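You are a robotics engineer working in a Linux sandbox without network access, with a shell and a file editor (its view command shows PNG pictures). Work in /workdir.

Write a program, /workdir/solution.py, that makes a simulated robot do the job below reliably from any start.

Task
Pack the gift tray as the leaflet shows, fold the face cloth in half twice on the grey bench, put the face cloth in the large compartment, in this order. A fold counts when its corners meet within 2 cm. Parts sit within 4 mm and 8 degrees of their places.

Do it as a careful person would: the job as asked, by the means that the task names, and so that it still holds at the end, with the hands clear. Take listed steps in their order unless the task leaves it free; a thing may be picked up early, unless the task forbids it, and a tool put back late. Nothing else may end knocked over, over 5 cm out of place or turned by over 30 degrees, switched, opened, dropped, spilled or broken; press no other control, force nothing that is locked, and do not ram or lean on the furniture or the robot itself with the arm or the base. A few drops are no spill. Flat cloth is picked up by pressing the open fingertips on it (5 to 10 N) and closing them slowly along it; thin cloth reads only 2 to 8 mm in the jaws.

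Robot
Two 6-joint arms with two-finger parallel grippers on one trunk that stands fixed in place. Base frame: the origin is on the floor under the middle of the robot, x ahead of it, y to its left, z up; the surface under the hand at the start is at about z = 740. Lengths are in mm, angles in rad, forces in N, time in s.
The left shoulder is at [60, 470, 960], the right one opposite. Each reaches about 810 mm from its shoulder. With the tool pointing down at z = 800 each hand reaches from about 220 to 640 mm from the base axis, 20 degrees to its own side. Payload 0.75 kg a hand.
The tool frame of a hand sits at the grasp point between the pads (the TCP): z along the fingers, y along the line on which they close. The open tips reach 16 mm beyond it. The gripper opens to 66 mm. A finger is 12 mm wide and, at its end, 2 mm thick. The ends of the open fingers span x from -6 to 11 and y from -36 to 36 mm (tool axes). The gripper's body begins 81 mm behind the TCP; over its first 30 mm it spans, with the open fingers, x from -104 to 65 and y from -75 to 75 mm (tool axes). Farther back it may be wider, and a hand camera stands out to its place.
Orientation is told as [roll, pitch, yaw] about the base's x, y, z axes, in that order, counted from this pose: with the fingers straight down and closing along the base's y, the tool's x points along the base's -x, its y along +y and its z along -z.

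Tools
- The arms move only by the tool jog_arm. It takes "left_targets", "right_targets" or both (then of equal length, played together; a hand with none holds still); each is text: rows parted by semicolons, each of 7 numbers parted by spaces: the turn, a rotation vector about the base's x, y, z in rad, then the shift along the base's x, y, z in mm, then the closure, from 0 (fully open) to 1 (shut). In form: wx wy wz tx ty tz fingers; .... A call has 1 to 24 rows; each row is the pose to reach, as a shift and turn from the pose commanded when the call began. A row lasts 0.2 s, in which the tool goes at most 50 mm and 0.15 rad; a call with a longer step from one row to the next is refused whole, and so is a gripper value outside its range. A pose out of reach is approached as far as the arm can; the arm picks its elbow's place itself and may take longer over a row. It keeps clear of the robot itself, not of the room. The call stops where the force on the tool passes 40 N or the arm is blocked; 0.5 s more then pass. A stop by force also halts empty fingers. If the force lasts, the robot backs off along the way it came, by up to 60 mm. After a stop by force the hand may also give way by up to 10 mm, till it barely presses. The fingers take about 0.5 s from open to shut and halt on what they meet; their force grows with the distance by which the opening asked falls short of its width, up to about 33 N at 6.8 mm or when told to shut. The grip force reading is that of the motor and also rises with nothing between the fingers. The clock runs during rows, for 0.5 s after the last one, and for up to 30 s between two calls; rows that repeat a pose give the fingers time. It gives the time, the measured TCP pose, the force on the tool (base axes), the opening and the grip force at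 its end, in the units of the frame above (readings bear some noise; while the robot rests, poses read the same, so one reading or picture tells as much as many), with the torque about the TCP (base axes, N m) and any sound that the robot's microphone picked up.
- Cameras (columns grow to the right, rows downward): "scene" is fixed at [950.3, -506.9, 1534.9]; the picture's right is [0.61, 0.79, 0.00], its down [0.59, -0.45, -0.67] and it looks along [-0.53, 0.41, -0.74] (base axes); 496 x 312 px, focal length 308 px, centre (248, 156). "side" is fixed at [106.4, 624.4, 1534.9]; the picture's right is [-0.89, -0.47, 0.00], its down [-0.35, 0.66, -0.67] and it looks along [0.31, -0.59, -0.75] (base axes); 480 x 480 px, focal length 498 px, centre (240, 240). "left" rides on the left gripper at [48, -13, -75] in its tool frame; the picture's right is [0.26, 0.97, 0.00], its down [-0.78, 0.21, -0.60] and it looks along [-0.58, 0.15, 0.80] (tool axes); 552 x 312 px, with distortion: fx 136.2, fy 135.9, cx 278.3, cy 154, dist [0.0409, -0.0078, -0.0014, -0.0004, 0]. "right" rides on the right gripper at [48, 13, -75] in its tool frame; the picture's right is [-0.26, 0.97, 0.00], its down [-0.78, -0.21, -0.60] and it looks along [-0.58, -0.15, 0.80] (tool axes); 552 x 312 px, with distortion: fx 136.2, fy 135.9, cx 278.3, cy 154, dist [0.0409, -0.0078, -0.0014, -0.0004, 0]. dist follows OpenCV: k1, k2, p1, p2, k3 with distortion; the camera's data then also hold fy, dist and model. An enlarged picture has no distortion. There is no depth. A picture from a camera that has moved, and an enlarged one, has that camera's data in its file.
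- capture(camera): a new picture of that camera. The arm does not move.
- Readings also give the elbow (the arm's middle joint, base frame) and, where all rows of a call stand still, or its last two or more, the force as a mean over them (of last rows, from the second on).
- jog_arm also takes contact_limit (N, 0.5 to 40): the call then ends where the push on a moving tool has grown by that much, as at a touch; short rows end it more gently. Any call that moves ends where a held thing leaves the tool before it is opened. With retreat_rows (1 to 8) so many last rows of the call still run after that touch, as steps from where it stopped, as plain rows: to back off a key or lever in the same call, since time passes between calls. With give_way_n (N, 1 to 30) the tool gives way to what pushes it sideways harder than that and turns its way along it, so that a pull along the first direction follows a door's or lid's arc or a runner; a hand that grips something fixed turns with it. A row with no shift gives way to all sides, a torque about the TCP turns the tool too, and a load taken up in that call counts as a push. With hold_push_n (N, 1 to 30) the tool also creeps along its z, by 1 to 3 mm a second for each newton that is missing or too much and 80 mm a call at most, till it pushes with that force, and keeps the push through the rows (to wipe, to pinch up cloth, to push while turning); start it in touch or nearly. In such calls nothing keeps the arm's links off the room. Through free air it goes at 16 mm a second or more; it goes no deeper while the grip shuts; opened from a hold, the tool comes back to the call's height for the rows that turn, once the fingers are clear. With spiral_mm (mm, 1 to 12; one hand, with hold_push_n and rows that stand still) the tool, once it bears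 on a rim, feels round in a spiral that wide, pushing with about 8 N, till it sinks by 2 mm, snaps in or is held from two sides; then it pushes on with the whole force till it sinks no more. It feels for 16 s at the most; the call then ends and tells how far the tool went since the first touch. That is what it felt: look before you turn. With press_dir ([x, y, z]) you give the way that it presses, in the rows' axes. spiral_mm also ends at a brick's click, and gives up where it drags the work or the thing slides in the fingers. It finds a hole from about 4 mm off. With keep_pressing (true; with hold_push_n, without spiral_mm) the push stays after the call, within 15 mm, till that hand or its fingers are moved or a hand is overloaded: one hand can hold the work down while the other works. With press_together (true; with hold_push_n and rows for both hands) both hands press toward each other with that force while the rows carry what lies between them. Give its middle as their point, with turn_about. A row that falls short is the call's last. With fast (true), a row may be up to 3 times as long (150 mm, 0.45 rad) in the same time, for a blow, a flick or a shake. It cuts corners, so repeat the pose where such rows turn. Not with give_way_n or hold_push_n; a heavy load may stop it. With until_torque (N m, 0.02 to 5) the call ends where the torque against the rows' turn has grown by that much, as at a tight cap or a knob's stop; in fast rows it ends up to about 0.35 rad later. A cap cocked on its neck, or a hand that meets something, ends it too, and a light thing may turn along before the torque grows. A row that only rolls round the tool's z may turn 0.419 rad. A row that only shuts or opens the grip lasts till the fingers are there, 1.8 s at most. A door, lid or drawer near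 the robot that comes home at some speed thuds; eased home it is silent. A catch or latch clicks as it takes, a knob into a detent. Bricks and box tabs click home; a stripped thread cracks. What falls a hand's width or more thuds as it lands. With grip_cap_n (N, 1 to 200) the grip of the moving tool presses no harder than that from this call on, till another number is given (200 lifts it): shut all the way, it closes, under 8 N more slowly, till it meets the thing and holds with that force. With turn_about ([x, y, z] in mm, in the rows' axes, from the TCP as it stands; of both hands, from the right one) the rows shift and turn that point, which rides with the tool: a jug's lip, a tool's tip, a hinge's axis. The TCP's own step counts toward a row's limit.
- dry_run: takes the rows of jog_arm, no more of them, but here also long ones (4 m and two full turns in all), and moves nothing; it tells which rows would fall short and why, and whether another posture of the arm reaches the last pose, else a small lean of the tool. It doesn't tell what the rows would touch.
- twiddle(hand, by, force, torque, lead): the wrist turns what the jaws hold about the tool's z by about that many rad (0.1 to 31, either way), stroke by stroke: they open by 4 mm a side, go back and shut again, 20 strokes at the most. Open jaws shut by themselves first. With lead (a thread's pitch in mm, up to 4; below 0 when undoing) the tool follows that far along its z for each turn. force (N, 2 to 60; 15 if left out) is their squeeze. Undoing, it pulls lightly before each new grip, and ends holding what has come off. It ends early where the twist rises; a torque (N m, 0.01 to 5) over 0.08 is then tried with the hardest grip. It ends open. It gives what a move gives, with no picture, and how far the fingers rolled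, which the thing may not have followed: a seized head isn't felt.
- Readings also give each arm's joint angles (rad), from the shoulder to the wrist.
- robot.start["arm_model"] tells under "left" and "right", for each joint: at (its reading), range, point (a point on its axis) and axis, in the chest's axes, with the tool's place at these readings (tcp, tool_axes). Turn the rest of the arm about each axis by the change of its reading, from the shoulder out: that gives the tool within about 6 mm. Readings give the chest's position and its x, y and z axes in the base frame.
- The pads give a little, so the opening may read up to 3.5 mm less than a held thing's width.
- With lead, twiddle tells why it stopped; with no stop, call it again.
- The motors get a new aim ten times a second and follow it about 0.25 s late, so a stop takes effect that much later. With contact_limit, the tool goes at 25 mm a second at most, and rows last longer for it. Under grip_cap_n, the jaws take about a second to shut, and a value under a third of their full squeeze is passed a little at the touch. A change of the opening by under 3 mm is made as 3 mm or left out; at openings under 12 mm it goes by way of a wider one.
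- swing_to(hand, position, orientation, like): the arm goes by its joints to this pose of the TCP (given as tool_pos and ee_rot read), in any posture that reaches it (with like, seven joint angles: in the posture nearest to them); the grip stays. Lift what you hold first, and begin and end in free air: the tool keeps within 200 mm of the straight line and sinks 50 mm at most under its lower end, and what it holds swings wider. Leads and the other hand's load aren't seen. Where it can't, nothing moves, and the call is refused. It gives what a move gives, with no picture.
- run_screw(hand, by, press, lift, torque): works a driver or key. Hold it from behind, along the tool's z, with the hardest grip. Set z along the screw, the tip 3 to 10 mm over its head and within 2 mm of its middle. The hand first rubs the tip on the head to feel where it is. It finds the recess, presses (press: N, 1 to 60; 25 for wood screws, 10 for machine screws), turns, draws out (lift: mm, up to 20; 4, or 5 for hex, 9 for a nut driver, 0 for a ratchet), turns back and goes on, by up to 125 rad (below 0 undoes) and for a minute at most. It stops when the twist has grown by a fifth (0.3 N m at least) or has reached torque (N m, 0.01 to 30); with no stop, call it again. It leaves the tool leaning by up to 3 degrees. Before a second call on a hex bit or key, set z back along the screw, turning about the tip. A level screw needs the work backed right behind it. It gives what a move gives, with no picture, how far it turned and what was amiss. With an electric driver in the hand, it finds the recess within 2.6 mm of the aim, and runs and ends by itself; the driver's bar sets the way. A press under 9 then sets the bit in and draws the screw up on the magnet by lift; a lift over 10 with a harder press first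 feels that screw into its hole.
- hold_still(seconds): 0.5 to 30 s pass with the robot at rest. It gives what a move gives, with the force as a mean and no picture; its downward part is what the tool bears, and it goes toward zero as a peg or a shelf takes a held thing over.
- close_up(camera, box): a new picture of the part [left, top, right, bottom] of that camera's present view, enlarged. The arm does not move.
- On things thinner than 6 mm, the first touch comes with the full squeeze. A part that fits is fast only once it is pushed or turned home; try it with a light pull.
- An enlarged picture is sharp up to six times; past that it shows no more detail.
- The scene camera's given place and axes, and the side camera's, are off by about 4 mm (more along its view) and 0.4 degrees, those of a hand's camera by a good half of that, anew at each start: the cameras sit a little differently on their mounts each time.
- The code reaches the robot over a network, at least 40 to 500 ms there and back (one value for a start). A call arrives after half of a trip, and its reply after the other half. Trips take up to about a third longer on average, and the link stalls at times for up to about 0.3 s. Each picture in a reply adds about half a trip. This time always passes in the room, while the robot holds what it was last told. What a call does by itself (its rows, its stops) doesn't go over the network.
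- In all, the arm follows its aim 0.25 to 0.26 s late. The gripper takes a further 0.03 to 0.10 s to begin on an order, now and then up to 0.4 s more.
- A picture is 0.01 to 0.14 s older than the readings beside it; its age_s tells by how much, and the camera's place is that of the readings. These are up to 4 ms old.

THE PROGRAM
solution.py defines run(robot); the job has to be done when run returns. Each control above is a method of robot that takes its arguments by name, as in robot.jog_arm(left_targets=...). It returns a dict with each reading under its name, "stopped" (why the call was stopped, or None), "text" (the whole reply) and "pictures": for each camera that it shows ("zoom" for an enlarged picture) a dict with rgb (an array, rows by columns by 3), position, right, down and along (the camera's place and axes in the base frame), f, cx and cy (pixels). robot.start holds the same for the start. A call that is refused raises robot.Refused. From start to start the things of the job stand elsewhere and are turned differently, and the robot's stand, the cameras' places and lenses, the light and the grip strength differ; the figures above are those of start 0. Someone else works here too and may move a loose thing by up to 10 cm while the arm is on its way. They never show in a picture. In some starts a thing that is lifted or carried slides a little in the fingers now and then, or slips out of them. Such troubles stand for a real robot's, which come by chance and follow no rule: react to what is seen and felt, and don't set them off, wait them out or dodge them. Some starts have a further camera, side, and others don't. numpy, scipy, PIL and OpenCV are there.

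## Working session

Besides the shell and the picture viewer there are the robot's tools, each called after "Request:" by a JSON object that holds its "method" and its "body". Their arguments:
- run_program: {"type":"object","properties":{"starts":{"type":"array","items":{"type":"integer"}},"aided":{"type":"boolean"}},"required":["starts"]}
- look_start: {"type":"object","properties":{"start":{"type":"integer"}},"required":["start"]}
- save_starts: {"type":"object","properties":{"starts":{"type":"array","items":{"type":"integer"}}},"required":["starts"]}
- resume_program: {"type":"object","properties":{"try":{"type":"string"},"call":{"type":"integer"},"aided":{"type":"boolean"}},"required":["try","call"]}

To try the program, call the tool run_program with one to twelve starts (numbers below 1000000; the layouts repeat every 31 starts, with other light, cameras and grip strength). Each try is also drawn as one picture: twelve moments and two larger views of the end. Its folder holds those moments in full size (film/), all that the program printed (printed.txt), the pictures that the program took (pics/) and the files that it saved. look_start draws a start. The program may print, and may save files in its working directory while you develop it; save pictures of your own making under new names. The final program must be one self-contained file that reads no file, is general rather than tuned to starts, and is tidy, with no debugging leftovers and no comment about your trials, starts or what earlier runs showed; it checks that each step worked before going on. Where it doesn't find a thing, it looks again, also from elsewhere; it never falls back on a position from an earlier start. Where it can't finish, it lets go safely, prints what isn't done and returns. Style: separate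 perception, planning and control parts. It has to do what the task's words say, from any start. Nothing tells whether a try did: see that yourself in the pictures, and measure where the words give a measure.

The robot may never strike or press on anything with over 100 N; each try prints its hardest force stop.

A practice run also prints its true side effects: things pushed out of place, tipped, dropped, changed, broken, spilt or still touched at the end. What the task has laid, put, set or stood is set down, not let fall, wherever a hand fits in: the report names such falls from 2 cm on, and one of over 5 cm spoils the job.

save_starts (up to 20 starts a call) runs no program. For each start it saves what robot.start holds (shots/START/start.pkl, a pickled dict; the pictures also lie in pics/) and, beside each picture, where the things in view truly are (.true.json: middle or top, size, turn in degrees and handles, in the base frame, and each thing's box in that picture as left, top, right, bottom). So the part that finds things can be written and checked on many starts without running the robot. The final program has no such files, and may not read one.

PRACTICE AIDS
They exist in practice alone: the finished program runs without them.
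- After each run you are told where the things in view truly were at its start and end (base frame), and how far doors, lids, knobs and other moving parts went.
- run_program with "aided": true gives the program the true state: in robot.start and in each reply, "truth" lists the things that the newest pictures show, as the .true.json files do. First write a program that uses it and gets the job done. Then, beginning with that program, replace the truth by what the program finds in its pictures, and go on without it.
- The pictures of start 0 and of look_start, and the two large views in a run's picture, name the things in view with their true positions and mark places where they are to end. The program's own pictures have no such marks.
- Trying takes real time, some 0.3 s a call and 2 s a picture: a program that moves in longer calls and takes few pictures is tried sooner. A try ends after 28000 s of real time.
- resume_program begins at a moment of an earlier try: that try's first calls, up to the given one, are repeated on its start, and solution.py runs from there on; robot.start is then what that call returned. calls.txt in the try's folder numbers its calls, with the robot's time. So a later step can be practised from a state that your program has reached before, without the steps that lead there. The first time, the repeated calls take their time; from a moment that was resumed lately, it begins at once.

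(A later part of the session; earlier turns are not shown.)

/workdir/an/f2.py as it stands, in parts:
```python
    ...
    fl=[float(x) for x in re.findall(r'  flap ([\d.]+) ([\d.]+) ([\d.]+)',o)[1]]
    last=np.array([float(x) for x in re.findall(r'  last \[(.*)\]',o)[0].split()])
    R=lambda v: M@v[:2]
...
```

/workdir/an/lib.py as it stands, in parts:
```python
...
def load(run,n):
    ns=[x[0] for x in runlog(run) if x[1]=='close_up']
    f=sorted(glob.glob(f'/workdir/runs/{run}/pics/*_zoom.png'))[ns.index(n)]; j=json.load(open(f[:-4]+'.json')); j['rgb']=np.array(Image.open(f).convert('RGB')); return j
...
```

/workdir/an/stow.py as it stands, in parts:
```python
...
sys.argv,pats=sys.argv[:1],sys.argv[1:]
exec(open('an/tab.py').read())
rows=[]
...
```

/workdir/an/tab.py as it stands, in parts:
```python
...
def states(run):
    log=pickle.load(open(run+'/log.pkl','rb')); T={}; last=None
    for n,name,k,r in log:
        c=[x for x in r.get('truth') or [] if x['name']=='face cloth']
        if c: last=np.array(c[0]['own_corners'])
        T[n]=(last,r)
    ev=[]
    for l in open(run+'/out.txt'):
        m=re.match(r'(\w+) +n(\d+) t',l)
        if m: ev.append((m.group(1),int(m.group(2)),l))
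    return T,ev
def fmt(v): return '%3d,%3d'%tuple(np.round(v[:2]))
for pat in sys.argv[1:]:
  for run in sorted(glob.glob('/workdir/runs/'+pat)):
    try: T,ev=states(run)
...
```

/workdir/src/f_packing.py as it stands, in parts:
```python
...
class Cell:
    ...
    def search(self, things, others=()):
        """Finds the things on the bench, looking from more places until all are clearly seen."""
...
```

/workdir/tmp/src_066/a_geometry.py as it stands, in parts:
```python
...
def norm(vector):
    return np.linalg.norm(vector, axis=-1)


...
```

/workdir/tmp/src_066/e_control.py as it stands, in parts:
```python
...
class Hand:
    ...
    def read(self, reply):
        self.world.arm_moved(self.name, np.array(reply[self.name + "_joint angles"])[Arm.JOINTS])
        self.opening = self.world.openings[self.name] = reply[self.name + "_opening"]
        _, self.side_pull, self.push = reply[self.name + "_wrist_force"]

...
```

View /workdir/tmp/m.png

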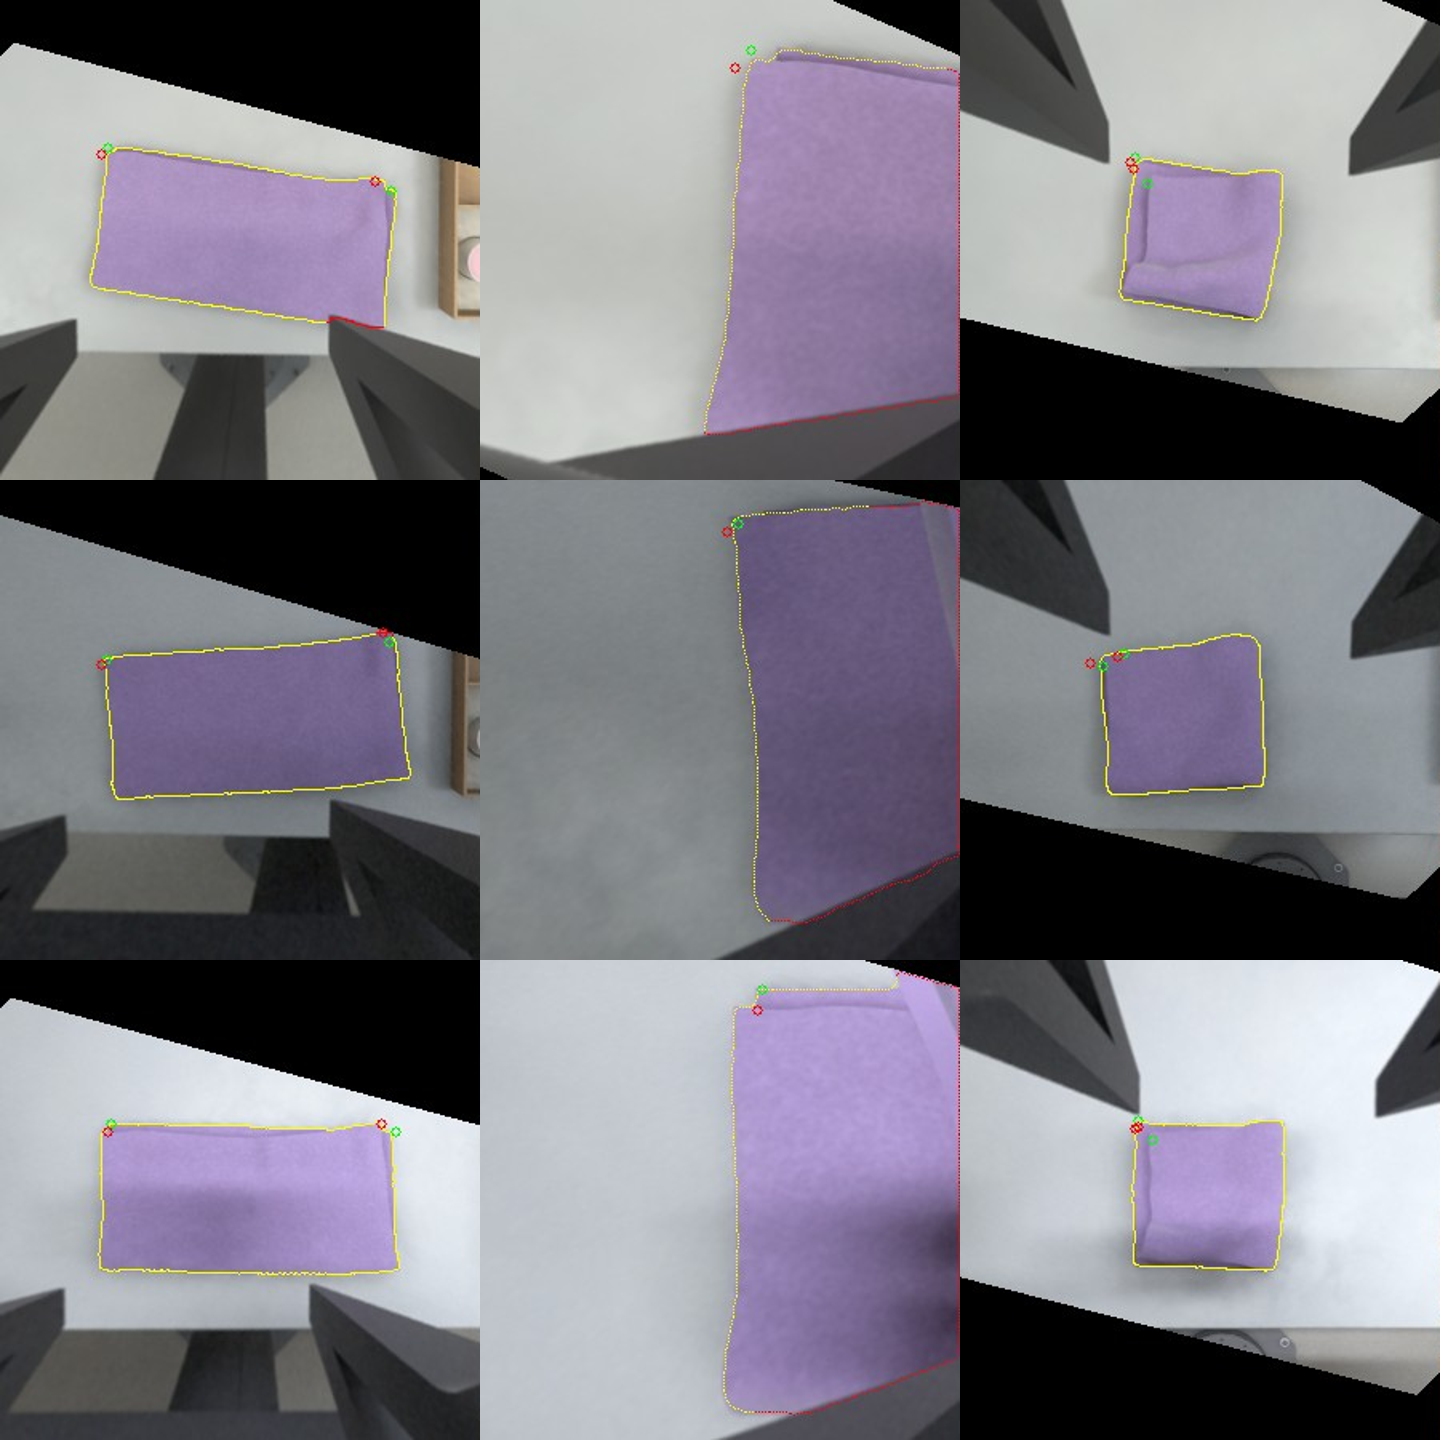

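```bash
cd /workdir; cat > an/f3.py <<'E'
import sys,glob,re,numpy as np
sys.argv,pats=sys.argv[:1],sys.argv[1:]
exec(open('an/tab.py').read())
def hands(l):
    return {m[0]:(np.array([float(x) for x in m[1].split()]),float(m[2]),float(m[3])) for m in re.findall(r'\| ([lr]) \[([^\]]*)\] o([\d.]+) Fz(-?\d+)',l)}
rows=[]
for pat in pats:
  for run in sorted(glob.glob('/workdir/runs/'+pat)):
    try: T,ev=states(run)
    except Exception: continue
    tags=[e[0] for e in ev]
    if 'arc' not in tags: continue
    i=tags.index('arc')
    if len(tags)<i+2 or tags[i+1]!='arc' or 'STATE2' not in tags or 'STATE1' not in tags[:i]: continue
    s1=max(k for k in range(i) if tags[k]=='STATE1'); p=max(k for k in range(i) if tags[k]=='pinched')
    s2=[k for k in range(i,len(tags)) if tags[k]=='STATE2'][0]
    C=T[ev[s1][1]][0]
    L=np.argsort(C[:,1]); r=L[:2][np.argsort(C[L[:2],2])]; l=L[2:][np.argsort(C[L[2:],2])]; a,d,b,c=l[0],l[1],r[0],r[1]
    o=open(run+'/out.txt').read()
    fi=re.findall(r'  first \[(.*)\] ([\d.]+)',o)[1]; deg=float(fi[1]); first=np.array([float(x) for x in fi[0].split()]); way=np.array([np.cos(np.radians(deg)),np.sin(np.radians(deg))]); M=np.array([[way[1],-way[0]],way])
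    last=np.array([float(x) for x in re.findall(r'  last \[(.*)\]',o)[0].split()])
    R=lambda v: M@v[:2]
    E=T[ev[i+1][1]][0]; H=hands(ev[i+1][2])['r']; S=T[ev[s2][1]][0]; P=T[ev[p][1]][0]; HD=hands(ev[p-1][2])['r']; HP=hands(ev[p][2])['r']; A=T[ev[i][1]][0]; HA=hands(ev[i][2])['r']
    top=float(re.search(r' 0\.\d+ (\d+)',ev[s2][2]).group(1))
    e=R((S[b]+S[c]-S[a]-S[d])/2); hl=R(H[0][:2]-last); ha=R(H[0]-(E[a]+E[d])/2)
    if abs(e[0])>30: continue
    reach=np.linalg.norm(H[0][:2]-[60,-470])
    row=dict(run=run[-12:],e=e,tab=e-ha,hl=hl,ha=ha,Rr=R(C[c]-C[b]),hb=R(HD[0]-C[b]),dz=HD[0][2]-740,F=HD[2],o1=HP[1],o2=H[1],slide=R(P[a]-C[a])[1],pb=R(P[b]-C[b]),bH=R(E[b]-H[0]),cH=R(E[c]-H[0]),top=top-740,reach=reach,Hz=H[0][2]-740,deg=deg,bite=R(HD[0][:2]-first)[1])
    rows.append(row)
for row in sorted(rows,key=lambda r:r['tab'][1]):
    print(' '.join('%s %s'%(k,v if k=='run' else fmt(v) if np.ndim(v) else '%4.1f'%v if abs(v)<10 else '%d'%v) for k,v in row.items()))
import pickle; pickle.dump(rows,open('tmp/f3rows.pkl','wb'))
E
python3 an/f3.py '057*' '058*' '060*' '067*' | sed 's/^run //'
```

```text
067_start628 e  -8, -8 tab  61, 18 hl  -1,-33 ha -69,-27 Rr   9, 14 hb -66, 17 dz  6.9 F 18 o1  7.3 o2  6.5 slide -6.0 pb -12,-10 bH  53,  9 cH  66, 21 top 48 reach 613 Hz 23 deg 89 bite 18
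/057_start39 e   4,  5 tab  69, 22 hl   5,-23 ha -65,-17 Rr   3, 11 hb -67, 18 dz  6.7 F 12 o1  8.2 o2  7.4 slide -9.0 pb  -6,-13 bH  48,-34 cH  70, 11 top 37 reach 606 Hz 26 deg 91 bite 16
060_start116 e  -2,  3 tab  64, 25 hl   1,-24 ha -66,-23 Rr   0, 10 hb -68, 13 dz  6.7 F 22 o1  7.7 o2  7.4 slide -14 pb  -5,-18 bH  47,  6 cH  66, 25 top 34 reach 585 Hz 22 deg 91 bite 16
/058_start63 e   0,  1 tab  63, 26 hl   5,-26 ha -63,-24 Rr  -1, 23 hb -63, 14 dz  6.3 F 18 o1  7.4 o2  6.3 slide -6.9 pb  -9, -9 bH  35,-41 cH  63, 22 top 41 reach 619 Hz 28 deg 96 bite 15
/058_start57 e   2, -1 tab  71, 26 hl   1,-32 ha -68,-27 Rr   3, 16 hb -70, 23 dz  6.9 F 12 o1  8.0 o2  7.4 slide -8.1 pb  -7, -8 bH  55,-27 cH  69, 14 top 34 reach 595 Hz 24 deg 95 bite 21
067_start633 e  -9, -8 tab  47, 26 hl  -2,-31 ha -56,-34 Rr   4, 15 hb -58,  8 dz  6.4 F 23 o1  7.4 o2  4.1 slide -9.1 pb -14,-14 bH  40, 18 cH  50, 28 top 40 reach 592 Hz 24 deg 83 bite 17
/057_start53 e   3, 10 tab  67, 27 hl   4,-23 ha -64,-17 Rr  -8, 11 hb -68, 17 dz  6.3 F 16 o1  7.6 o2  6.7 slide -11 pb  -5,-12 bH  52,-25 cH  61, 17 top 35 reach 594 Hz 23 deg 89 bite 15
/057_start43 e   5,  2 tab  73, 27 hl   3,-28 ha -68,-25 Rr   5, 14 hb -71, 13 dz  6.9 F 14 o1  7.8 o2  7.0 slide -8.4 pb  -7,-13 bH  51,-35 cH  74, 14 top 37 reach 633 Hz 28 deg 80 bite 17
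/057_start45 e   6, -4 tab  67, 28 hl   4,-37 ha -61,-32 Rr   3, 11 hb -61, 19 dz  5.7 F 20 o1  7.3 o2  6.3 slide -11 pb  -8,-15 bH  42,-43 cH  66,  4 top 36 reach 666 Hz 28 deg 85 bite 18
067_start620 e -14,-10 tab  52, 29 hl  -2,-32 ha -66,-38 Rr   8, 15 hb -61, 10 dz  6.0 F 12 o1  9.2 o2  8.8 slide -4.1 pb -12, -6 bH  26,-11 cH  61, 23 top 50 reach 622 Hz 28 deg 81 bite 19
/057_start48 e  -1,  7 tab  64, 30 hl   2,-29 ha -65,-23 Rr  -1, 17 hb -62, 16 dz  5.0 F 18 o1  8.6 o2  6.3 slide -10 pb -10,-14 bH  44,-37 cH  63, 16 top 37 reach 634 Hz 27 deg 93 bite 16
/058_start60 e   0,  4 tab  59, 30 hl   0,-27 ha -59,-26 Rr   2, 15 hb -61, 12 dz  7.6 F 14 o1  8.6 o2  7.0 slide -12 pb -11,-15 bH  38,-18 cH  61, 24 top 39 reach 595 Hz 22 deg 91 bite 17
67_start1039 e  -3, -1 tab  52, 31 hl  -1,-30 ha -55,-32 Rr  11, 15 hb -51, 15 dz  5.6 F 22 o1  8.7 o2  7.1 slide -12 pb -11,-12 bH  33,-28 cH  60, 23 top 38 reach 595 Hz 25 deg 86 bite 20
/058_start69 e   5,  1 tab  61, 32 hl   2,-28 ha -57,-31 Rr   2, 13 hb -64,  8 dz  5.4 F 16 o1  8.6 o2  7.0 slide -9.9 pb  -7,-16 bH  39,-33 cH  62, 14 top 36 reach 630 Hz 28 deg 94 bite 16
/058_start55 e   3,  8 tab  65, 32 hl   2,-27 ha -63,-24 Rr   3, 13 hb -67, 14 dz  5.9 F 12 o1  7.5 o2  7.0 slide -7.9 pb  -7,-12 bH  47,-28 cH  65, 22 top 36 reach 604 Hz 25 deg 91 bite 17
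060_start100 e   2,  3 tab  66, 32 hl   1,-29 ha -65,-29 Rr  -7,  4 hb -71, 14 dz  7.4 F 14 o1  9.6 o2  8.3 slide -8.0 pb  -6,-10 bH  49,-31 cH  57,  1 top 42 reach 623 Hz 24 deg 90 bite 19
067_start622 e  -1, -2 tab  61, 33 hl   0,-31 ha -62,-34 Rr  10, 17 hb -61, 11 dz  6.5 F 15 o1  8.5 o2  7.5 slide -11 pb  -8,-13 bH  46,-26 cH  65, 25 top 38 reach 589 Hz 24 deg 84 bite 17
/057_start46 e   1,  7 tab  70, 33 hl   1,-28 ha -69,-26 Rr   7, 13 hb -71, 11 dz  6.4 F 23 o1  8.1 o2  6.8 slide -11 pb -10,-17 bH  47,-26 cH  71, 23 top 34 reach 609 Hz 23 deg 89 bite 16
/058_start62 e   5,  4 tab  66, 33 hl   4,-27 ha -60,-29 Rr   8, 20 hb -65, 15 dz  6.6 F 12 o1  7.3 o2  6.9 slide -8.0 pb  -8, -9 bH  46,-25 cH  70, 23 top 39 reach 607 Hz 24 deg 95 bite 18
/057_start68 e  -1,  2 tab  61, 34 hl  -1,-30 ha -61,-32 Rr   0, 14 hb -64, 12 dz  4.9 F 18 o1  7.0 o2  5.9 slide -9.2 pb -10,-13 bH  40,-31 cH  58, 21 top 36 reach 612 Hz 24 deg 80 bite 18
067_start625 e   5,  9 tab  66, 34 hl   0,-29 ha -62,-25 Rr   9, 15 hb -62, 17 dz  6.3 F 15 o1  7.5 o2  6.5 slide -5.0 pb  -8, -8 bH  48,-34 cH  69, 20 top 33 reach 609 Hz 27 deg 88 bite 18
/058_start58 e   4,  5 tab  63, 35 hl   1,-28 ha -59,-29 Rr   2, 13 hb -63, 11 dz  6.7 F 20 o1  7.3 o2  6.3 slide -12 pb  -9,-15 bH  41,-28 cH  60, 22 top 36 reach 618 Hz 24 deg 88 bite 17
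067_start631 e  -5,  2 tab  64, 35 hl  -5,-35 ha -69,-33 Rr   5, 12 hb -64, 16 dz  5.8 F 15 o1  8.2 o2  7.0 slide -11 pb -10,-13 bH  46,-27 cH  63, 19 top 37 reach 631 Hz 23 deg 92 bite 18
060_start102 e   5,  7 tab  68, 35 hl   4,-28 ha -63,-29 Rr  -1, 13 hb -69, 12 dz  5.7 F 16 o1  6.8 o2  6.1 slide -9.0 pb  -8,-11 bH  46,-28 cH  68, 21 top 37 reach 616 Hz 25 deg 94 bite 16
060_start119 e  -1, 12 tab  70, 36 hl  -2,-26 ha -71,-24 Rr  -3,  8 hb -75, 15 dz  6.6 F 20 o1  8.7 o2  6.8 slide -10 pb -11,-13 bH  58,-18 cH  61, 15 top 39 reach 586 Hz 23 deg 87 bite 17
060_start493 e   3,  7 tab  65, 36 hl   2,-27 ha -62,-29 Rr   1,  8 hb -64, 12 dz  4.6 F 13 o1  7.8 o2  6.8 slide -7.0 pb  -7,-13 bH  45,-32 cH  61, 22 top 39 reach 611 Hz 29 deg 90 bite 17
060_start113 e  -2, 13 tab  67, 37 hl  -3,-23 ha -69,-24 Rr   4, 13 hb -70, 11 dz  5.4 F 20 o1  7.1 o2  6.1 slide -10 pb  -6,-13 bH  48,-23 cH  65, 29 top 35 reach 588 Hz 23 deg 86 bite 16
067_start632 e   2,  7 tab  66, 37 hl  -3,-32 ha -63,-30 Rr  12, 16 hb -63, 11 dz  5.9 F 20 o1  6.7 o2  5.9 slide -9.1 pb  -9, -9 bH  40,-20 cH  69, 24 top 34 reach 609 Hz 24 deg 84 bite 16
060_start110 e   7, 14 tab  67, 37 hl   6,-28 ha -59,-23 Rr   9, 13 hb -65, 18 dz  6.2 F 16 o1  6.7 o2  5.9 slide -12 pb  -6,-13 bH  52,-31 cH  67, 21 top 31 reach 628 Hz 27 deg 95 bite 15
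/060_start99 e  -3,  8 tab  59, 37 hl  -1,-25 ha -62,-29 Rr  -3,  7 hb -66,  9 dz  5.2 F 14 o1  8.4 o2  7.0 slide -12 pb -10,-16 bH  44,-29 cH  52,  9 top 40 reach 614 Hz 25 deg 89 bite 16
060_start118 e   5,  1 tab  61, 38 hl   3,-36 ha -56,-37 Rr   3,  9 hb -61, 15 dz  6.2 F 19 o1  8.6 o2  6.3 slide -10 pb  -7,-17 bH  39,-38 cH  56,  6 top 38 reach 665 Hz 30 deg 90 bite 20
/057_start41 e  -5, 13 tab  59, 38 hl  -1,-24 ha -64,-25 Rr  -3,  6 hb -64, 11 dz  5.5 F 20 o1 10 o2 10 slide -10 pb  -7,-13 bH  54, -1 cH  55, 11 top 37 reach 587 Hz 25 deg 88 bite 16
/060_start97 e   0,  9 tab  63, 38 hl   2,-25 ha -63,-29 Rr -10,  4 hb -73,  7 dz  6.0 F 16 o1  7.6 o2  6.6 slide -13 pb  -8,-16 bH  52,-22 cH  56, 23 top 41 reach 603 Hz 25 deg 91 bite 16
/057_start31 e   4,  8 tab  62, 39 hl   5,-30 ha -58,-32 Rr   3, 11 hb -66, 10 dz  6.8 F 14 o1  8.3 o2  7.0 slide -10 pb  -8,-15 bH  46,-26 cH  63, 27 top 35 reach 619 Hz 24 deg 93 bite 16
/057_start52 e   4,  7 tab  59, 39 hl   3,-31 ha -55,-33 Rr  -8,  5 hb -68,  7 dz  6.3 F 18 o1  8.4 o2  7.2 slide -9.2 pb  -4,-11 bH  49,-30 cH  50, 18 top 41 reach 637 Hz 26 deg 76 bite 16
/058_start56 e   6, -1 tab  65, 40 hl   0,-42 ha -59,-41 Rr   4, 13 hb -64, 14 dz  6.5 F 12 o1  8.4 o2  6.5 slide -9.9 pb -10,-14 bH  46,-33 cH  61, 16 top 37 reach 673 Hz 26 deg 94 bite 18
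060_start111 e  -1, 13 tab  53, 41 hl   1,-26 ha -54,-28 Rr  -2,  8 hb -63, 10 dz  5.4 F 16 o1  8.2 o2  6.8 slide -9.1 pb  -8,-12 bH  45,-11 cH  51, 34 top 37 reach 593 Hz 24 deg 85 bite 17
067_start630 e   1,  8 tab  65, 41 hl  -2,-33 ha -63,-34 Rr   8, 14 hb -65, 10 dz  5.7 F 19 o1  7.0 o2  6.1 slide -11 pb  -5,-14 bH  50,-20 cH  66, 31 top 38 reach 607 Hz 26 deg 88 bite 15
067_start626 e  -8,  6 tab  55, 42 hl  -3,-35 ha -62,-37 Rr   9, 13 hb -59, 11 dz  7.0 F 18 o1  7.1 o2  6.2 slide -10 pb  -9,-14 bH  51,-15 cH  58, 29 top 32 reach 619 Hz 24 deg 92 bite 17
067_start634 e  -2, 13 tab  64, 43 hl  -2,-34 ha -66,-30 Rr  11, 17 hb -59, 19 dz  5.5 F 12 o1  7.5 o2  6.9 slide -12 pb  -7,-13 bH  50,-30 cH  66, 18 top 39 reach 649 Hz 27 deg 84 bite 19
/060_start93 e   3, 11 tab  66, 43 hl   4,-30 ha -63,-32 Rr   8, 12 hb -69, 12 dz  6.8 F 15 o1  8.2 o2  6.5 slide -9.9 pb  -9,-14 bH  48,-30 cH  66, 30 top 35 reach 624 Hz 24 deg 93 bite 17
067_start623 e  -7, 23 tab  60, 60 hl  -4,-33 ha -67,-37 Rr   9,  5 hb -62, 10 dz  4.8 F 12 o1  7.7 o2  6.8 slide -8.0 pb  -9,-12 bH  48,-23 cH  64, 20 top 35 reach 668 Hz 30 deg 93 bite 18
```

```bash
cd /workdir; python3 an/f3.py '054*' '057*' '058*' '060*' '063*' '064*' '067*' > tmp/f3.txt 2>&1; tail -1 tmp/f3.txt; cat > an/reg3.py <<'E'
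import pickle,numpy as np,itertools,sys
R0=pickle.load(open('/workdir/tmp/f3rows.pkl','rb'))
for sel in (('57_','58_','60_','67_'),('63_','64_'),('_',)):
  R=[r for r in R0 if any(s in r['run'] for s in sel)]
  Y=np.array([r['e']-r['hl'] for r in R])
  X=dict(slide=[r['slide'] for r in R],bite=[r['bite'] for r in R],reach=[r['reach'] for r in R],o1=[r['o1'] for r in R],o2=[r['o2'] for r in R],F=[r['F'] for r in R],dz=[r['dz'] for r in R],Hz=[r['Hz'] for r in R],deg=[r['deg'] for r in R],Ry=[r['Rr'][1] for r in R],Rx=[r['Rr'][0] for r in R],pbx=[r['pb'][0] for r in R],top=[r['top'] for r in R],hbx=[r['hb'][0] for r in R])
  print(sel,len(R),Y.mean(0).round(1),Y.std(0).round(1))
  for j in (0,1):
    out=[]
    for n in (1,2,3):
      for ks in itertools.combinations(X,n):
        A=np.c_[np.ones(len(R)),*[np.array(X[k])-np.mean(X[k]) for k in ks]]; H=A@np.linalg.pinv(A); res=(Y[:,j]-H@Y[:,j])/(1-np.diag(H))
        out.append((float(np.sqrt((res**2).mean()).round(2)),ks,(np.linalg.pinv(A)@Y[:,j]).round(2).tolist()))
    for n in (1,2,3): [print('  ','xy'[j],o) for o in sorted([o for o in out if len(o[1])==n],key=lambda o:o[0])[:2]]
E
python3 an/reg3.py
```

```text
run 067_start623 e  -7, 23 tab  60, 60 hl  -4,-33 ha -67,-37 Rr   9,  5 hb -62, 10 dz  4.8 F 12 o1  7.7 o2  6.8 slide -8.0 pb  -9,-12 bH  48,-23 cH  64, 20 top 35 reach 668 Hz 30 deg 93 bite 18
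('57_', '58_', '60_', '67_') 42 [-0.5 34.6] [3.4 6.2]
   x (3.03, ('top',), [-0.45, -0.53])
   x (3.28, ('pbx',), [-0.45, 0.66])
   x (2.97, ('top', 'hbx'), [-0.45, -0.52, -0.16])
   x (3.0, ('pbx', 'top'), [-0.45, 0.37, -0.45])
   x (2.98, ('reach', 'top', 'hbx'), [-0.45, 0.04, -0.52, -0.2])
   x (2.98, ('pbx', 'top', 'hbx'), [-0.45, 0.28, -0.46, -0.12])
   y (5.67, ('top',), [34.64, -0.84])
   y (6.03, ('reach',), [34.64, 0.12])
   y (5.21, ('reach', 'top'), [34.64, 0.12, -0.85])
   y (5.45, ('Ry', 'top'), [34.64, -0.47, -0.85])
   y (4.95, ('reach', 'Ry', 'top'), [34.64, 0.11, -0.43, -0.86])
   y (5.11, ('reach', 'dz', 'top'), [34.64, 0.11, -2.0, -0.83])
('63_', '64_') 24 [-3.4 40. ] [ 9.2 10.7]
   x (5.92, ('hbx',), [-3.4, -1.3])
   x (6.53, ('deg',), [-3.4, -1.98])
   x (5.16, ('deg', 'Ry'), [-3.4, -1.83, 0.61])
   x (5.17, ('deg', 'hbx'), [-3.4, -1.08, -0.85])
   x (4.45, ('deg', 'Ry', 'hbx'), [-3.4, -1.19, 0.45, -0.64])
   x (4.76, ('bite', 'deg', 'hbx'), [-3.4, -1.38, -1.17, -0.85])
   y (7.1, ('reach',), [40.01, 0.29])
   y (8.55, ('hbx',), [40.01, 1.27])
   y (6.26, ('reach', 'Ry'), [40.01, 0.27, -0.59])
   y (6.91, ('reach', 'hbx'), [40.01, 0.22, 0.57])
   y (5.3, ('reach', 'o1', 'Ry'), [40.01, 0.3, -2.94, -0.77])
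   y (5.41, ('reach', 'Ry', 'top'), [40.01, 0.26, -0.72, -0.55])
('_',) 77 [-1.8 35.2] [6.1 9.3]
   x (5.44, ('hbx',), [-1.84, -0.57])
   x (5.64, ('pbx',), [-1.84, 0.86])
   x (4.99, ('Ry', 'hbx'), [-1.84, 0.46, -0.58])
   x (5.17, ('top', 'hbx'), [-1.84, -0.41, -0.55])
   x (4.77, ('Ry', 'top', 'hbx'), [-1.84, 0.41, -0.35, -0.56])
   x (4.82, ('Ry', 'pbx', 'hbx'), [-1.84, 0.45, 0.52, -0.46])
   y (7.9, ('reach',), [35.15, 0.22])
   y (8.45, ('hbx',), [35.15, 0.83])
   y (7.38, ('slide', 'reach'), [35.15, -1.0, 0.21])
   y (7.5, ('reach', 'hbx'), [35.15, 0.17, 0.54])
   y (6.62, ('reach', 'Ry', 'Rx'), [35.15, 0.18, -0.81, 0.72])
   y (7.0, ('reach', 'top', 'hbx'), [35.15, 0.16, -0.64, 0.59])
```

```bash
cd /workdir && wc -l src/* && cat src/g_folding.py
```

```text
   181 src/a_geometry.py
    75 src/b_models.py
   516 src/c_perception.py
    69 src/c_perception2.py
   152 src/d_planning.py
   150 src/d_planning2.py
   146 src/e_control.py
   493 src/f_packing.py
   418 src/g_folding.py
    17 src/z_main.py
  2217 total


class Folder:
    """Folds the cloth twice and lays it in the tray."""

    HEM, INSIDE, SLACK, PRESS = 16.0, 8.0, 22.0, 11.0
    ACROSS, BITE, FLAP = 70.0, 17.0, 30.6
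    UNDER = (18, 38)
    BIAS = np.array([[6.3, 11.0], [1.3, 11.0]])
    DRAWN_ALONG = np.array([[26.0, 12.0], [8.0, 12.0]])

    def __init__(self, cell):
        self.cell, self.world, self.eyes, self.motion = cell, cell.world, cell.eyes, cell.motion
        self.hands = (cell.right, cell.left)
        self.folds, self.trails, self.centre = 0, 0, None
        self.misses = dict.fromkeys(self.hands, 0)

    def log(self, tag):  #D
        pass  #D
  #D
    def run(self):
        """Looks the cloth over before each step, and goes back a step where it does not lie as it should."""
        for _ in range(16):
            outline = self.look_over() if self.folds else None
            self.log("STATE%d" % self.folds)
            if self.folds == 0:
                self.first_fold()
                self.folds = 1
            elif not is_folded(outline, self.folds):
                self.folds -= 1
                if self.folds == 0:
                    self.loosen(self.centre, outline.corners())
            elif self.folds == 1:
                self.fold_twice(outline)
                self.folds = 2
            elif in_compartment(outline, self.world.place_of(self.cell.tray)):
                return
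            else:
                self.stow(*outline.box())
            self.let_go()
        raise Trouble("the face cloth did not stay folded")

    @property
    def site(self):
        """Where the middle of the once folded cloth's open edge is to lie."""
        return np.array([self.cell.front + 140, max(-50.0, self.cell.beside + 185)])

    @property
    def middle(self):
        """A place between the arms round which there is room for the loose cloth."""
        return np.maximum(self.site, [0, 15])

    def outline(self, hand, centre, radius, layers=1):
        view = self.eyes.look(hand.name, np.r_[centre, BENCH] + ring(radius, 0))
        return ClothOutline(view, self.world.camera(view), centre, radius, BENCH + LAYER * (layers + 0.5) / 2)

    def corner_near(self, hand, expected, radius, arm=30):
        """The corner that the hand sees nearest to the expected one, or None."""
        found = [corner for corner in self.outline(hand, expected.place, radius + 60).corners(arm)
                 if norm(corner.place - expected.place) < radius and abs(wrap(corner.yaw - expected.yaw)) < 0.7]
        print("  near", hand.name, expected.place, [(c.place, np.degrees(c.yaw), c.flaw) for c in found])  #D
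        return min(found, key=lambda corner: norm(corner.place - expected.place) / 10 + corner.flaw, default=None)

    def locate(self):
        """The middle of the cloth, looked for from more places until it is seen."""
        cell = self.cell
        plan = Plan(WORK_AREA[0] - 60, WORK_AREA[1] + 60, 6.0)
        for number in range(4):
            poses = {hand: lookouts(hand.name)[number if number < 3 or hand is cell.right else 0] for hand in self.hands}
            for hand in self.hands[::-1]:
                if number:
                    cell.travel(hand, poses[hand])
                else:
                    cell.rest(hand)
            mask = covered_bench(self.world, [self.eyes.look(name) for name in HANDS], plan, ["purple"])
            if mask.sum() * plan.cell ** 2 > 6000:
                return np.median(plan.places[mask], axis=0)
        raise Trouble("the face cloth was not found")

    def survey(self, hand, centre, layers=1, yaw=None):
        """The cloth's whole outline as a hand sees it from above."""
        self.cell.rest(*[other for other in self.hands if other is not hand])
        pose = viewpoint(hand.arm, centre, 250, yaw)
        self.cell.travel(hand, reachable(hand.arm, pose + np.r_[25 * tool_frame(pose)[:3, 0], 0, 0, 0]), Hand.WIDEST)
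        return self.outline(hand, centre, 230, layers)

    def look_over(self):
        """The folded cloth's outline as the hand that is to take it next sees it."""
        cell = self.cell
        hand, yaw = cell.right, np.pi * (self.folds == 1)
        if self.folds == 2:
            cell.rest(cell.left)
            cell.look_at_tray()
        for attempt in range(3):
            outline = self.survey(hand, self.centre, 2 * self.folds, yaw)
            print("  box", outline.area, outline.area > 6000 and outline.box()[1], outline.clear.mean())  #D
            seen = outline.points.mean(axis=0) if outline.area > 6000 else self.locate()
            moved, self.centre = norm(seen - self.centre), seen
            if moved < 35 and (attempt or is_folded(outline, self.folds)):
                break
        return outline

    def pinch(self, hand, pose, gap, height):
        """Presses the open fingertips on the cloth and closes them along it. Tells whether they have it."""
        self.motion.set_jaws({hand: gap})
        free = hand.push
        while height > -13:
            if self.motion.follow({hand: [np.r_[pose[:2], BENCH + height, pose[3:]]]}, step=8, press=True):
                return False
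            self.log("down")
            lacking = self.PRESS - (hand.push - free)
            if lacking < 2 or hand.pose[2] - BENCH - height > 11:
                break
            height -= np.clip(lacking / 2, 2, 5)
        self.motion.set_jaws({hand: 0.0}, rows=8)
        self.motion.set_jaws({hand: 0.0})
        self.log("pinched")
        return self.holding(hand)

    def scoop(self, hand, place, inward):
        """Slides one fingertip along the bench under a fold, and brings the other one down on top of it."""
        gap = 58.0
        hover = scoop_pose(hand.arm, place, inward, -12, gap, BENCH + 7)
        self.cell.travel(hand, raised(hover, 25), gap)
        self.motion.follow({hand: [hover]}, step=9)
        self.motion.settle({hand: hover}, 2.5, 1)
        self.log("hover")
        under = scoop_pose(hand.arm, place, inward, self.UNDER[0], gap, BENCH + 7 + hand.pose[2] - hover[2])
        if self.motion.follow({hand: [under]}, step=4, hold_push_n=1.5, press_dir=[0, 0, -1]):
            return False
        self.log("under")
        level = hand.pose[2] - gap / 2 * np.sin(SCOOP_LEAN)
        self.motion.follow({hand: [scoop_pose(hand.arm, place, inward, self.UNDER[1], 12, level + 3)]}, step=3, gaps={hand: 12.0})
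        self.motion.set_jaws({hand: 0.0}, rows=2)
        self.log("scooped")
        return self.holding(hand)

    @staticmethod
    def holding(*hands):
        return all(1.2 < hand.opening < 40 and hand.gap == 0 for hand in hands)

    def release(self, *hands, gap=30.0, rows=5):
        self.motion.set_jaws({hand: gap for hand in hands}, rows=rows)
        self.log("open")
        self.motion.follow({hand: [raised(hand.pose, 25), reachable(hand.arm, raised(hand.pose, 70))] for hand in hands},
                           step=14)
        self.log("free")

    def let_go(self):
        """Frees the hands if a step has failed. Cloth that hangs from them is laid down by the last one."""
        for hand in sorted(self.hands, key=lambda hand: (self.holding(hand), -hand.opening)):
            if hand.gap < 20 or hand.pose[2] < BENCH + 45:  #D
                self.log("FAILED")
            if self.holding(hand) and hand.pose[2] > BENCH + 45 and not self.holding(*self.hands):
                if self.folds == 0:
                    self.trail(hand)
                else:
                    self.cell.go(hand, [reachable(hand.arm, raised(hand.pose, BENCH + 30 - hand.pose[2]))], step=14)
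            if hand.gap < 20 or hand.pose[2] < BENCH + 45:
                self.release(hand, gap=45.0)

    def take_edge(self, hand, corner, side, careful):
        """Pinches the side edge by a corner, having looked at it from high and from close above.

        Tells whether it showed both times and a single layer is in the jaws. If careful, it pinches only what it saw.
        """
        def pose(height):
            return edge_pose(hand.arm, corner, side, self.INSIDE + 4 * self.misses[hand], self.HEM, BENCH + height, 0.12)

        for height, radius in ((120, 110 if careful else 40), (44, 25)):
            self.cell.travel(hand, pose(height), Hand.WIDEST)
            seen = self.corner_near(hand, corner, radius)
            if careful and not seen:
                return False
            corner = seen or corner
        pinched = self.pinch_at(hand, pose(0), 36.0, 1)
        self.misses[hand] = 0 if pinched else (self.misses[hand] + 1) % 4
        return pinched and bool(seen) and hand.opening < LAYER + 1

    def pinch_at(self, hand, pose, gap, layers):
        hover = raised(pose, 18 + LAYER * layers)
        self.cell.go(hand, [raised(hover, 12), hover], step=12, gaps={hand: gap})
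        self.motion.settle({hand: hover}, 2.0)
        return self.pinch(hand, pose, gap, 5.0 * layers - 8)

    def take_heap(self, place, gap):
        """Pinches the cloth at a place with the hand that reaches it best, and returns that hand."""
        cell = self.cell
        poses = {hand: best_pose(hand.arm, place, BENCH + 12, hand.arm.bearing(place) + np.array([0, -0.5, 0.5]),
                                 cell.far, hand.pose) for hand in self.hands}
        hand = min(self.hands, key=lambda hand: poses[hand][1])
        cell.rest(*[other for other in self.hands if other is not hand])
        cell.travel(hand, raised(poses[hand][0], 70), Hand.WIDEST)
        self.pinch(hand, poses[hand][0], gap, 10.0)
        return hand

    def drag(self, grip, shift, twist=0.0, gap=Hand.WIDEST, lift=2.0):
        """Grips the cloth at a place and slides it over the bench."""
        hand = self.take_heap(grip, gap)
        if self.holding(hand):
            self.cell.go(hand, [reachable(hand.arm, hand.pose + np.r_[shift, lift, twist, 0, 0])], step=16)
            self.log("dragged")
        self.release(hand, gap=60.0)

    def trail(self, hand):
        """Lets the cloth hang from one hand and draws it out on the bench."""
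        first, last = trail_ends(hand.name, self.middle, self.trails)
        self.trails += 1
        self.cell.rest(*[other for other in self.hands if other is not hand])
        here = hand.pose

        def pose(place, height):
            return reachable(hand.arm, make_pose(place, BENCH + height, here[3]))

        self.cell.go(hand, [pose(here[:2], max(200, here[2] - BENCH)), pose(here[:2], 380), pose(first, 380)], step=30)
        self.log("hung")
        self.cell.go(hand, [pose(first, 345), pose(first + 0.85 * (last - first), 70), pose(last, 22)], step=22)
        self.log("trailed")
        self.release(hand, gap=45.0)

    def loosen(self, centre, corners):
        """Takes the cloth up, by its clearest corner or now and then by its middle, and draws it out."""
        hand = self.take_heap(corners[0].at(18, 18) if corners and self.trails % 3 < 2 else centre, 30.0)
        if self.holding(hand):
            self.trail(hand)
        else:
            self.trails += 1
            self.release(hand, gap=45.0)

    def first_fold(self):
        """Works the cloth until a hem lies ready on its far side, and folds it by that hem."""
        cell, expected, setbacks = self.cell, None, 0.0
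        for _ in range(32):
            centre = self.locate()
            corners = fused_corners([self.survey(hand, centre).corners() for hand in self.hands[::-1]])
            pair, expected = corner_pair(corners, expected), None
            print("pair", [[(c.place, np.degrees(c.yaw), c.flaw) for c in cs] for cs in [corners, [], pair or []]])  #D
            self.log("pair")
            ready = pair is not None and is_far_hem(*pair)
            if pair is None or setbacks >= (6 if ready else 4):
                self.loosen(centre, corners)
                setbacks = 0.0
                continue
            ends = np.array([corner.place for corner in pair])
            line = ends[1] - ends[0]
            shift = shift_into_reach([hand.arm for hand in self.hands], ends, centre, cell.front, cell.beside)
            if shift.any():
                behind = ends.mean(axis=0) + 72 * heading(angle_of(line) + np.pi / 2)
                twist = np.clip(wrap(np.pi / 2 - angle_of(line), np.pi), -0.45, 0.45)
                self.drag(centre + np.clip(behind - centre, -25, 25), shift, twist)
                expected, setbacks = ends + shift, setbacks + 0.5
                continue
            careful = ready and setbacks < 1.5
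            clean = self.take_ends(pair, careful)
            if self.holding(*self.hands) and (clean or not careful):
                span = self.taut_span(np.clip(norm(line) - 30, 160, 212))
                if span and ready and clean and self.fold_once(max(span, 226)):
                    return
                if self.holding(*self.hands):
                    self.lay_out(span or 170)
            self.let_go()
            setbacks += 1
        raise Trouble("the face cloth could not be laid out")

    def take_ends(self, pair, careful):
        """Pinches both ends of a hem, each with the hand on its side. Tells whether both holds are clean."""
        right, left = self.hands
        ends = sorted(zip(pair, (-1, 1)), key=lambda end: end[0].place[1])
        self.cell.rest(left)
        clean = self.take_edge(right, *ends[0], careful)
        if not (clean if careful else self.holding(right)):
            return False
        yaw = min(np.pi, right.arm.bearing(right.pose) + 2.15)
        aside = reachable(right.arm, make_pose(right.pose, BENCH + 22, yaw, (0, 0.5)))
        self.cell.go(right, [raised(right.pose, 14), aside])
        self.log("aside")
        return self.holding(right) and self.take_edge(left, *ends[1], careful) and self.holding(right) and clean

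    def hem_ends(self, middle):
        return middle + np.array([[0, -CLOTH / 2], [0, CLOTH / 2]])

    def taut_span(self, least):
        """Lifts the held hem and parts the hands until it pulls. Returns that span, or None if the hem is lost."""
        (right, left), ends, pulls = self.hands, self.hem_ends(self.site), []
        if not self.spread(ends, least - 24, (-15, 130, 0.1), (-26, 220, 0.2)):
            return None
        for span in np.arange(least, 256, 7):
            if not self.spread(ends, span, (-26, 220, 0.2)):
                return None
            pulls.append(right.side_pull - left.side_pull)
            if pulls[-1] > min(pulls) + 6:
                break
        print("  taut", span, np.round(pulls, 1))  #D
        return span - 4

    def lay_out(self, span):
        """Hangs the cloth from both hands and lays it down so that its lower hem lies flat on the far side."""
        self.log("COARSE")
        ends = self.hem_ends(self.middle + [60, 0])
        if (self.spread(ends, span - 8, (35, 220, 0.2), (0, 325, 0.2), (-45, 305, 0.2))
                and self.spread(ends, span - 8, (-15, 250, 0.2), (83, 190, 0.2), (150, 110, 0.2), (180, 30, 0.2))):
            self.release(*self.hands, gap=45.0)

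    def spread(self, ends, span, *stations, step=25):
        """Moves both hands with the hem through stations. Tells whether they got there with it."""
        paths = {hand: [hem_pose(hand.arm, ends, OWN_SIDE[hand.name], span, *station) for station in stations]
                 for hand in self.hands}
        stopped = self.motion.follow(paths, step=step)
        self.log("spread")
        return not stopped and self.holding(*self.hands)

    def lay_lower_half(self, span):
        """Hangs the cloth from the held hem and lays its lower half on the bench, anew if that lies askew.

        Returns the lower corners, or None if the hem was lost or they do not show.
        """
        ends = self.hem_ends(self.site)
        wanted, aim = [Corner(ends[0], np.pi / 2), Corner(ends[1], np.pi)], ends + self.DRAWN_ALONG
        for ahead in (0, 15, 30):
            if not (self.spread(aim, span - 4, (0, 220, 0.2), (-20, 325, 0.2), (-55 - ahead, 305, 0.2))
                    and self.spread(aim, span - 4, (-15 - ahead, 250, 0.2), (83, 190, 0.2), (150, 120, 0.2))
                    and self.spread(ends, span - 4, (110, 120, 0.25), (66, 90, 0.42))):
                return None
            lower = [self.corner_near(hand, corner, 70, 26) for hand, corner in zip(self.hands, wanted)]
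            if not any(lower) or (all(lower) and lies_straight(*lower)):
                break
        return lower if all(lower) and abs(norm(lower[1].place - lower[0].place) - CLOTH) < 25 else None

    def fold_once(self, span):
        """Lays the held hem on the opposite one, swung a little to the left.

        The inner layer has the shorter way round the next fold, and would otherwise stand out after it.
        """
        self.log("HEM")
        lower = self.lay_lower_half(span)
        if lower is None:
            return False

        def ends():
            return self.BIAS + [corner.place for corner in lower]

        span -= self.SLACK
        if not (self.spread(ends(), span + 4, (150, 100, 0.2), (100, 100, 0.2), (70, 80, 0.2), step=20)
                and self.spread(ends(), span, (self.HEM + 12, 45, 0.1), step=12)):
            return False
        lower = [self.corner_near(hand, corner, 30, 26) or corner for hand, corner in zip(self.hands, lower)]
        if not self.spread(ends(), span, (self.HEM, 17, 0.0), step=12):
            return False
        self.release(*self.hands)
        self.centre = np.mean(ends(), axis=0) - [CLOTH / 4, 0]
        return True

    def fold_twice(self, outline):
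        """Lays the right end of the once folded cloth on its left end, moving along the first fold."""
        hand = self.cell.right
        first, last = fold_ends(outline, self.ACROSS)
        way = unit(last - first)

        def pose(place, height, lean):
            return reachable(hand.arm, make_pose(place, BENCH + height, angle_of(way) + np.pi / 2, lean * way), angle_of(way))

        for height, reach in ((120, 30), (50, 12)):
            self.cell.travel(hand, pose(first + self.BITE * way, height, 0.21), Hand.WIDEST)
            first = self.outline(hand, first, 80, 2).edge_at(first, -way, 50, reach)
            print("  first", first, np.degrees(angle_of(way)))  #D
        if not self.pinch_at(hand, pose(first + self.BITE * way, 0, 0.21), 54.0, 2):
            return
        start = hand.pose[:2]

        def over(*stations):
            lean = pose(last - self.FLAP * way, 26, -0.2)[4:] @ way
            landing = last - self.FLAP * way - 14 * lean * heading(angle_of(way) - np.pi / 4)
            print("  flap", self.FLAP + 10 * lean, lean + 17, hand.opening)  #D
            path = [pose(start + share * (landing - start), height, 0.21 - 0.41 * share) for share, height in stations]
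            moved = self.cell.go(hand, path, step=15)
            self.log("arc")
            return path[-1] if moved and self.holding(hand) else None

        if over((0.05, 60), (0.25, 102), (0.5, 118), (0.6, 114)) is None:
            return
        last = self.outline(hand, last, 80, 2).edge_at(last, way, 50, 30)
        print("  last", last)  #D
        end = over((0.8, 92), (0.95, 55), (1, 26))
        if end is None:
            return
        self.motion.settle({hand: end}, 2.0, 1)
        self.motion.follow({hand: [hand.pose + np.r_[14 * way, 6, 0, 0, 0]]}, step=3, gaps={hand: 30.0})
        self.log("open")
        self.cell.go(hand, [raised(hand.pose, 30), raised(hand.pose, 70)], step=14)
        self.log("free")
        self.centre = last - CLOTH / 4 * way + (self.ACROSS - CLOTH / 4) * heading(angle_of(way) + np.pi / 2)

    def stow(self, corners, sides):
        """Takes the stack by its last fold, and draws it over the tray's wall into the large compartment."""
        cell, hand = self.cell, self.cell.right
        if not self.scoop(hand, (corners[0].place + corners[3].place) / 2, corners[0].yaw):
            return
        start, end = hand.pose, self.world.place_of(cell.tray) @ frame(LARGE_COMPARTMENT)

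        def pose(place, height, yaw, lean):
            return reachable(hand.arm, make_pose(place, BENCH + height, yaw, lean * heading(yaw + np.pi / 2)))

        def inside(*stations):
            return [pose(apply(end, np.array([0, y, 0])), height, yaw_of(end), lean) for y, height, lean in stations]

        gate = inside((205, 45, 0.55))[0]
        steer = np.clip(wrap(angle_of(start[:2] - gate[:2]) - np.pi / 2), -0.45, 0.45)
        approach = [pose(start[:2] + share * (gate[:2] - start[:2]), height, steer, 0.6) for share, height in ((0.25, 35), (0.8, 40))]
        for path in (approach + [gate], inside((150, 62, 0.5), (70, 62, 0.5)), inside((10, 45, 0.45), (-34, 26, 0.45))):
            moved = cell.go(hand, path, step=18)
            self.log("stow")
            self.centre = hand.pose[:2] + [0, 35]
            if not (moved and self.holding(hand)):
                return
        self.motion.set_jaws({hand: 32.0}, rows=4)
        self.log("opened")
        cell.go(hand, [drawn_back(hand.pose, 30), raised(drawn_back(hand.pose, 45), 50)], step=16)
        self.log("free")
```

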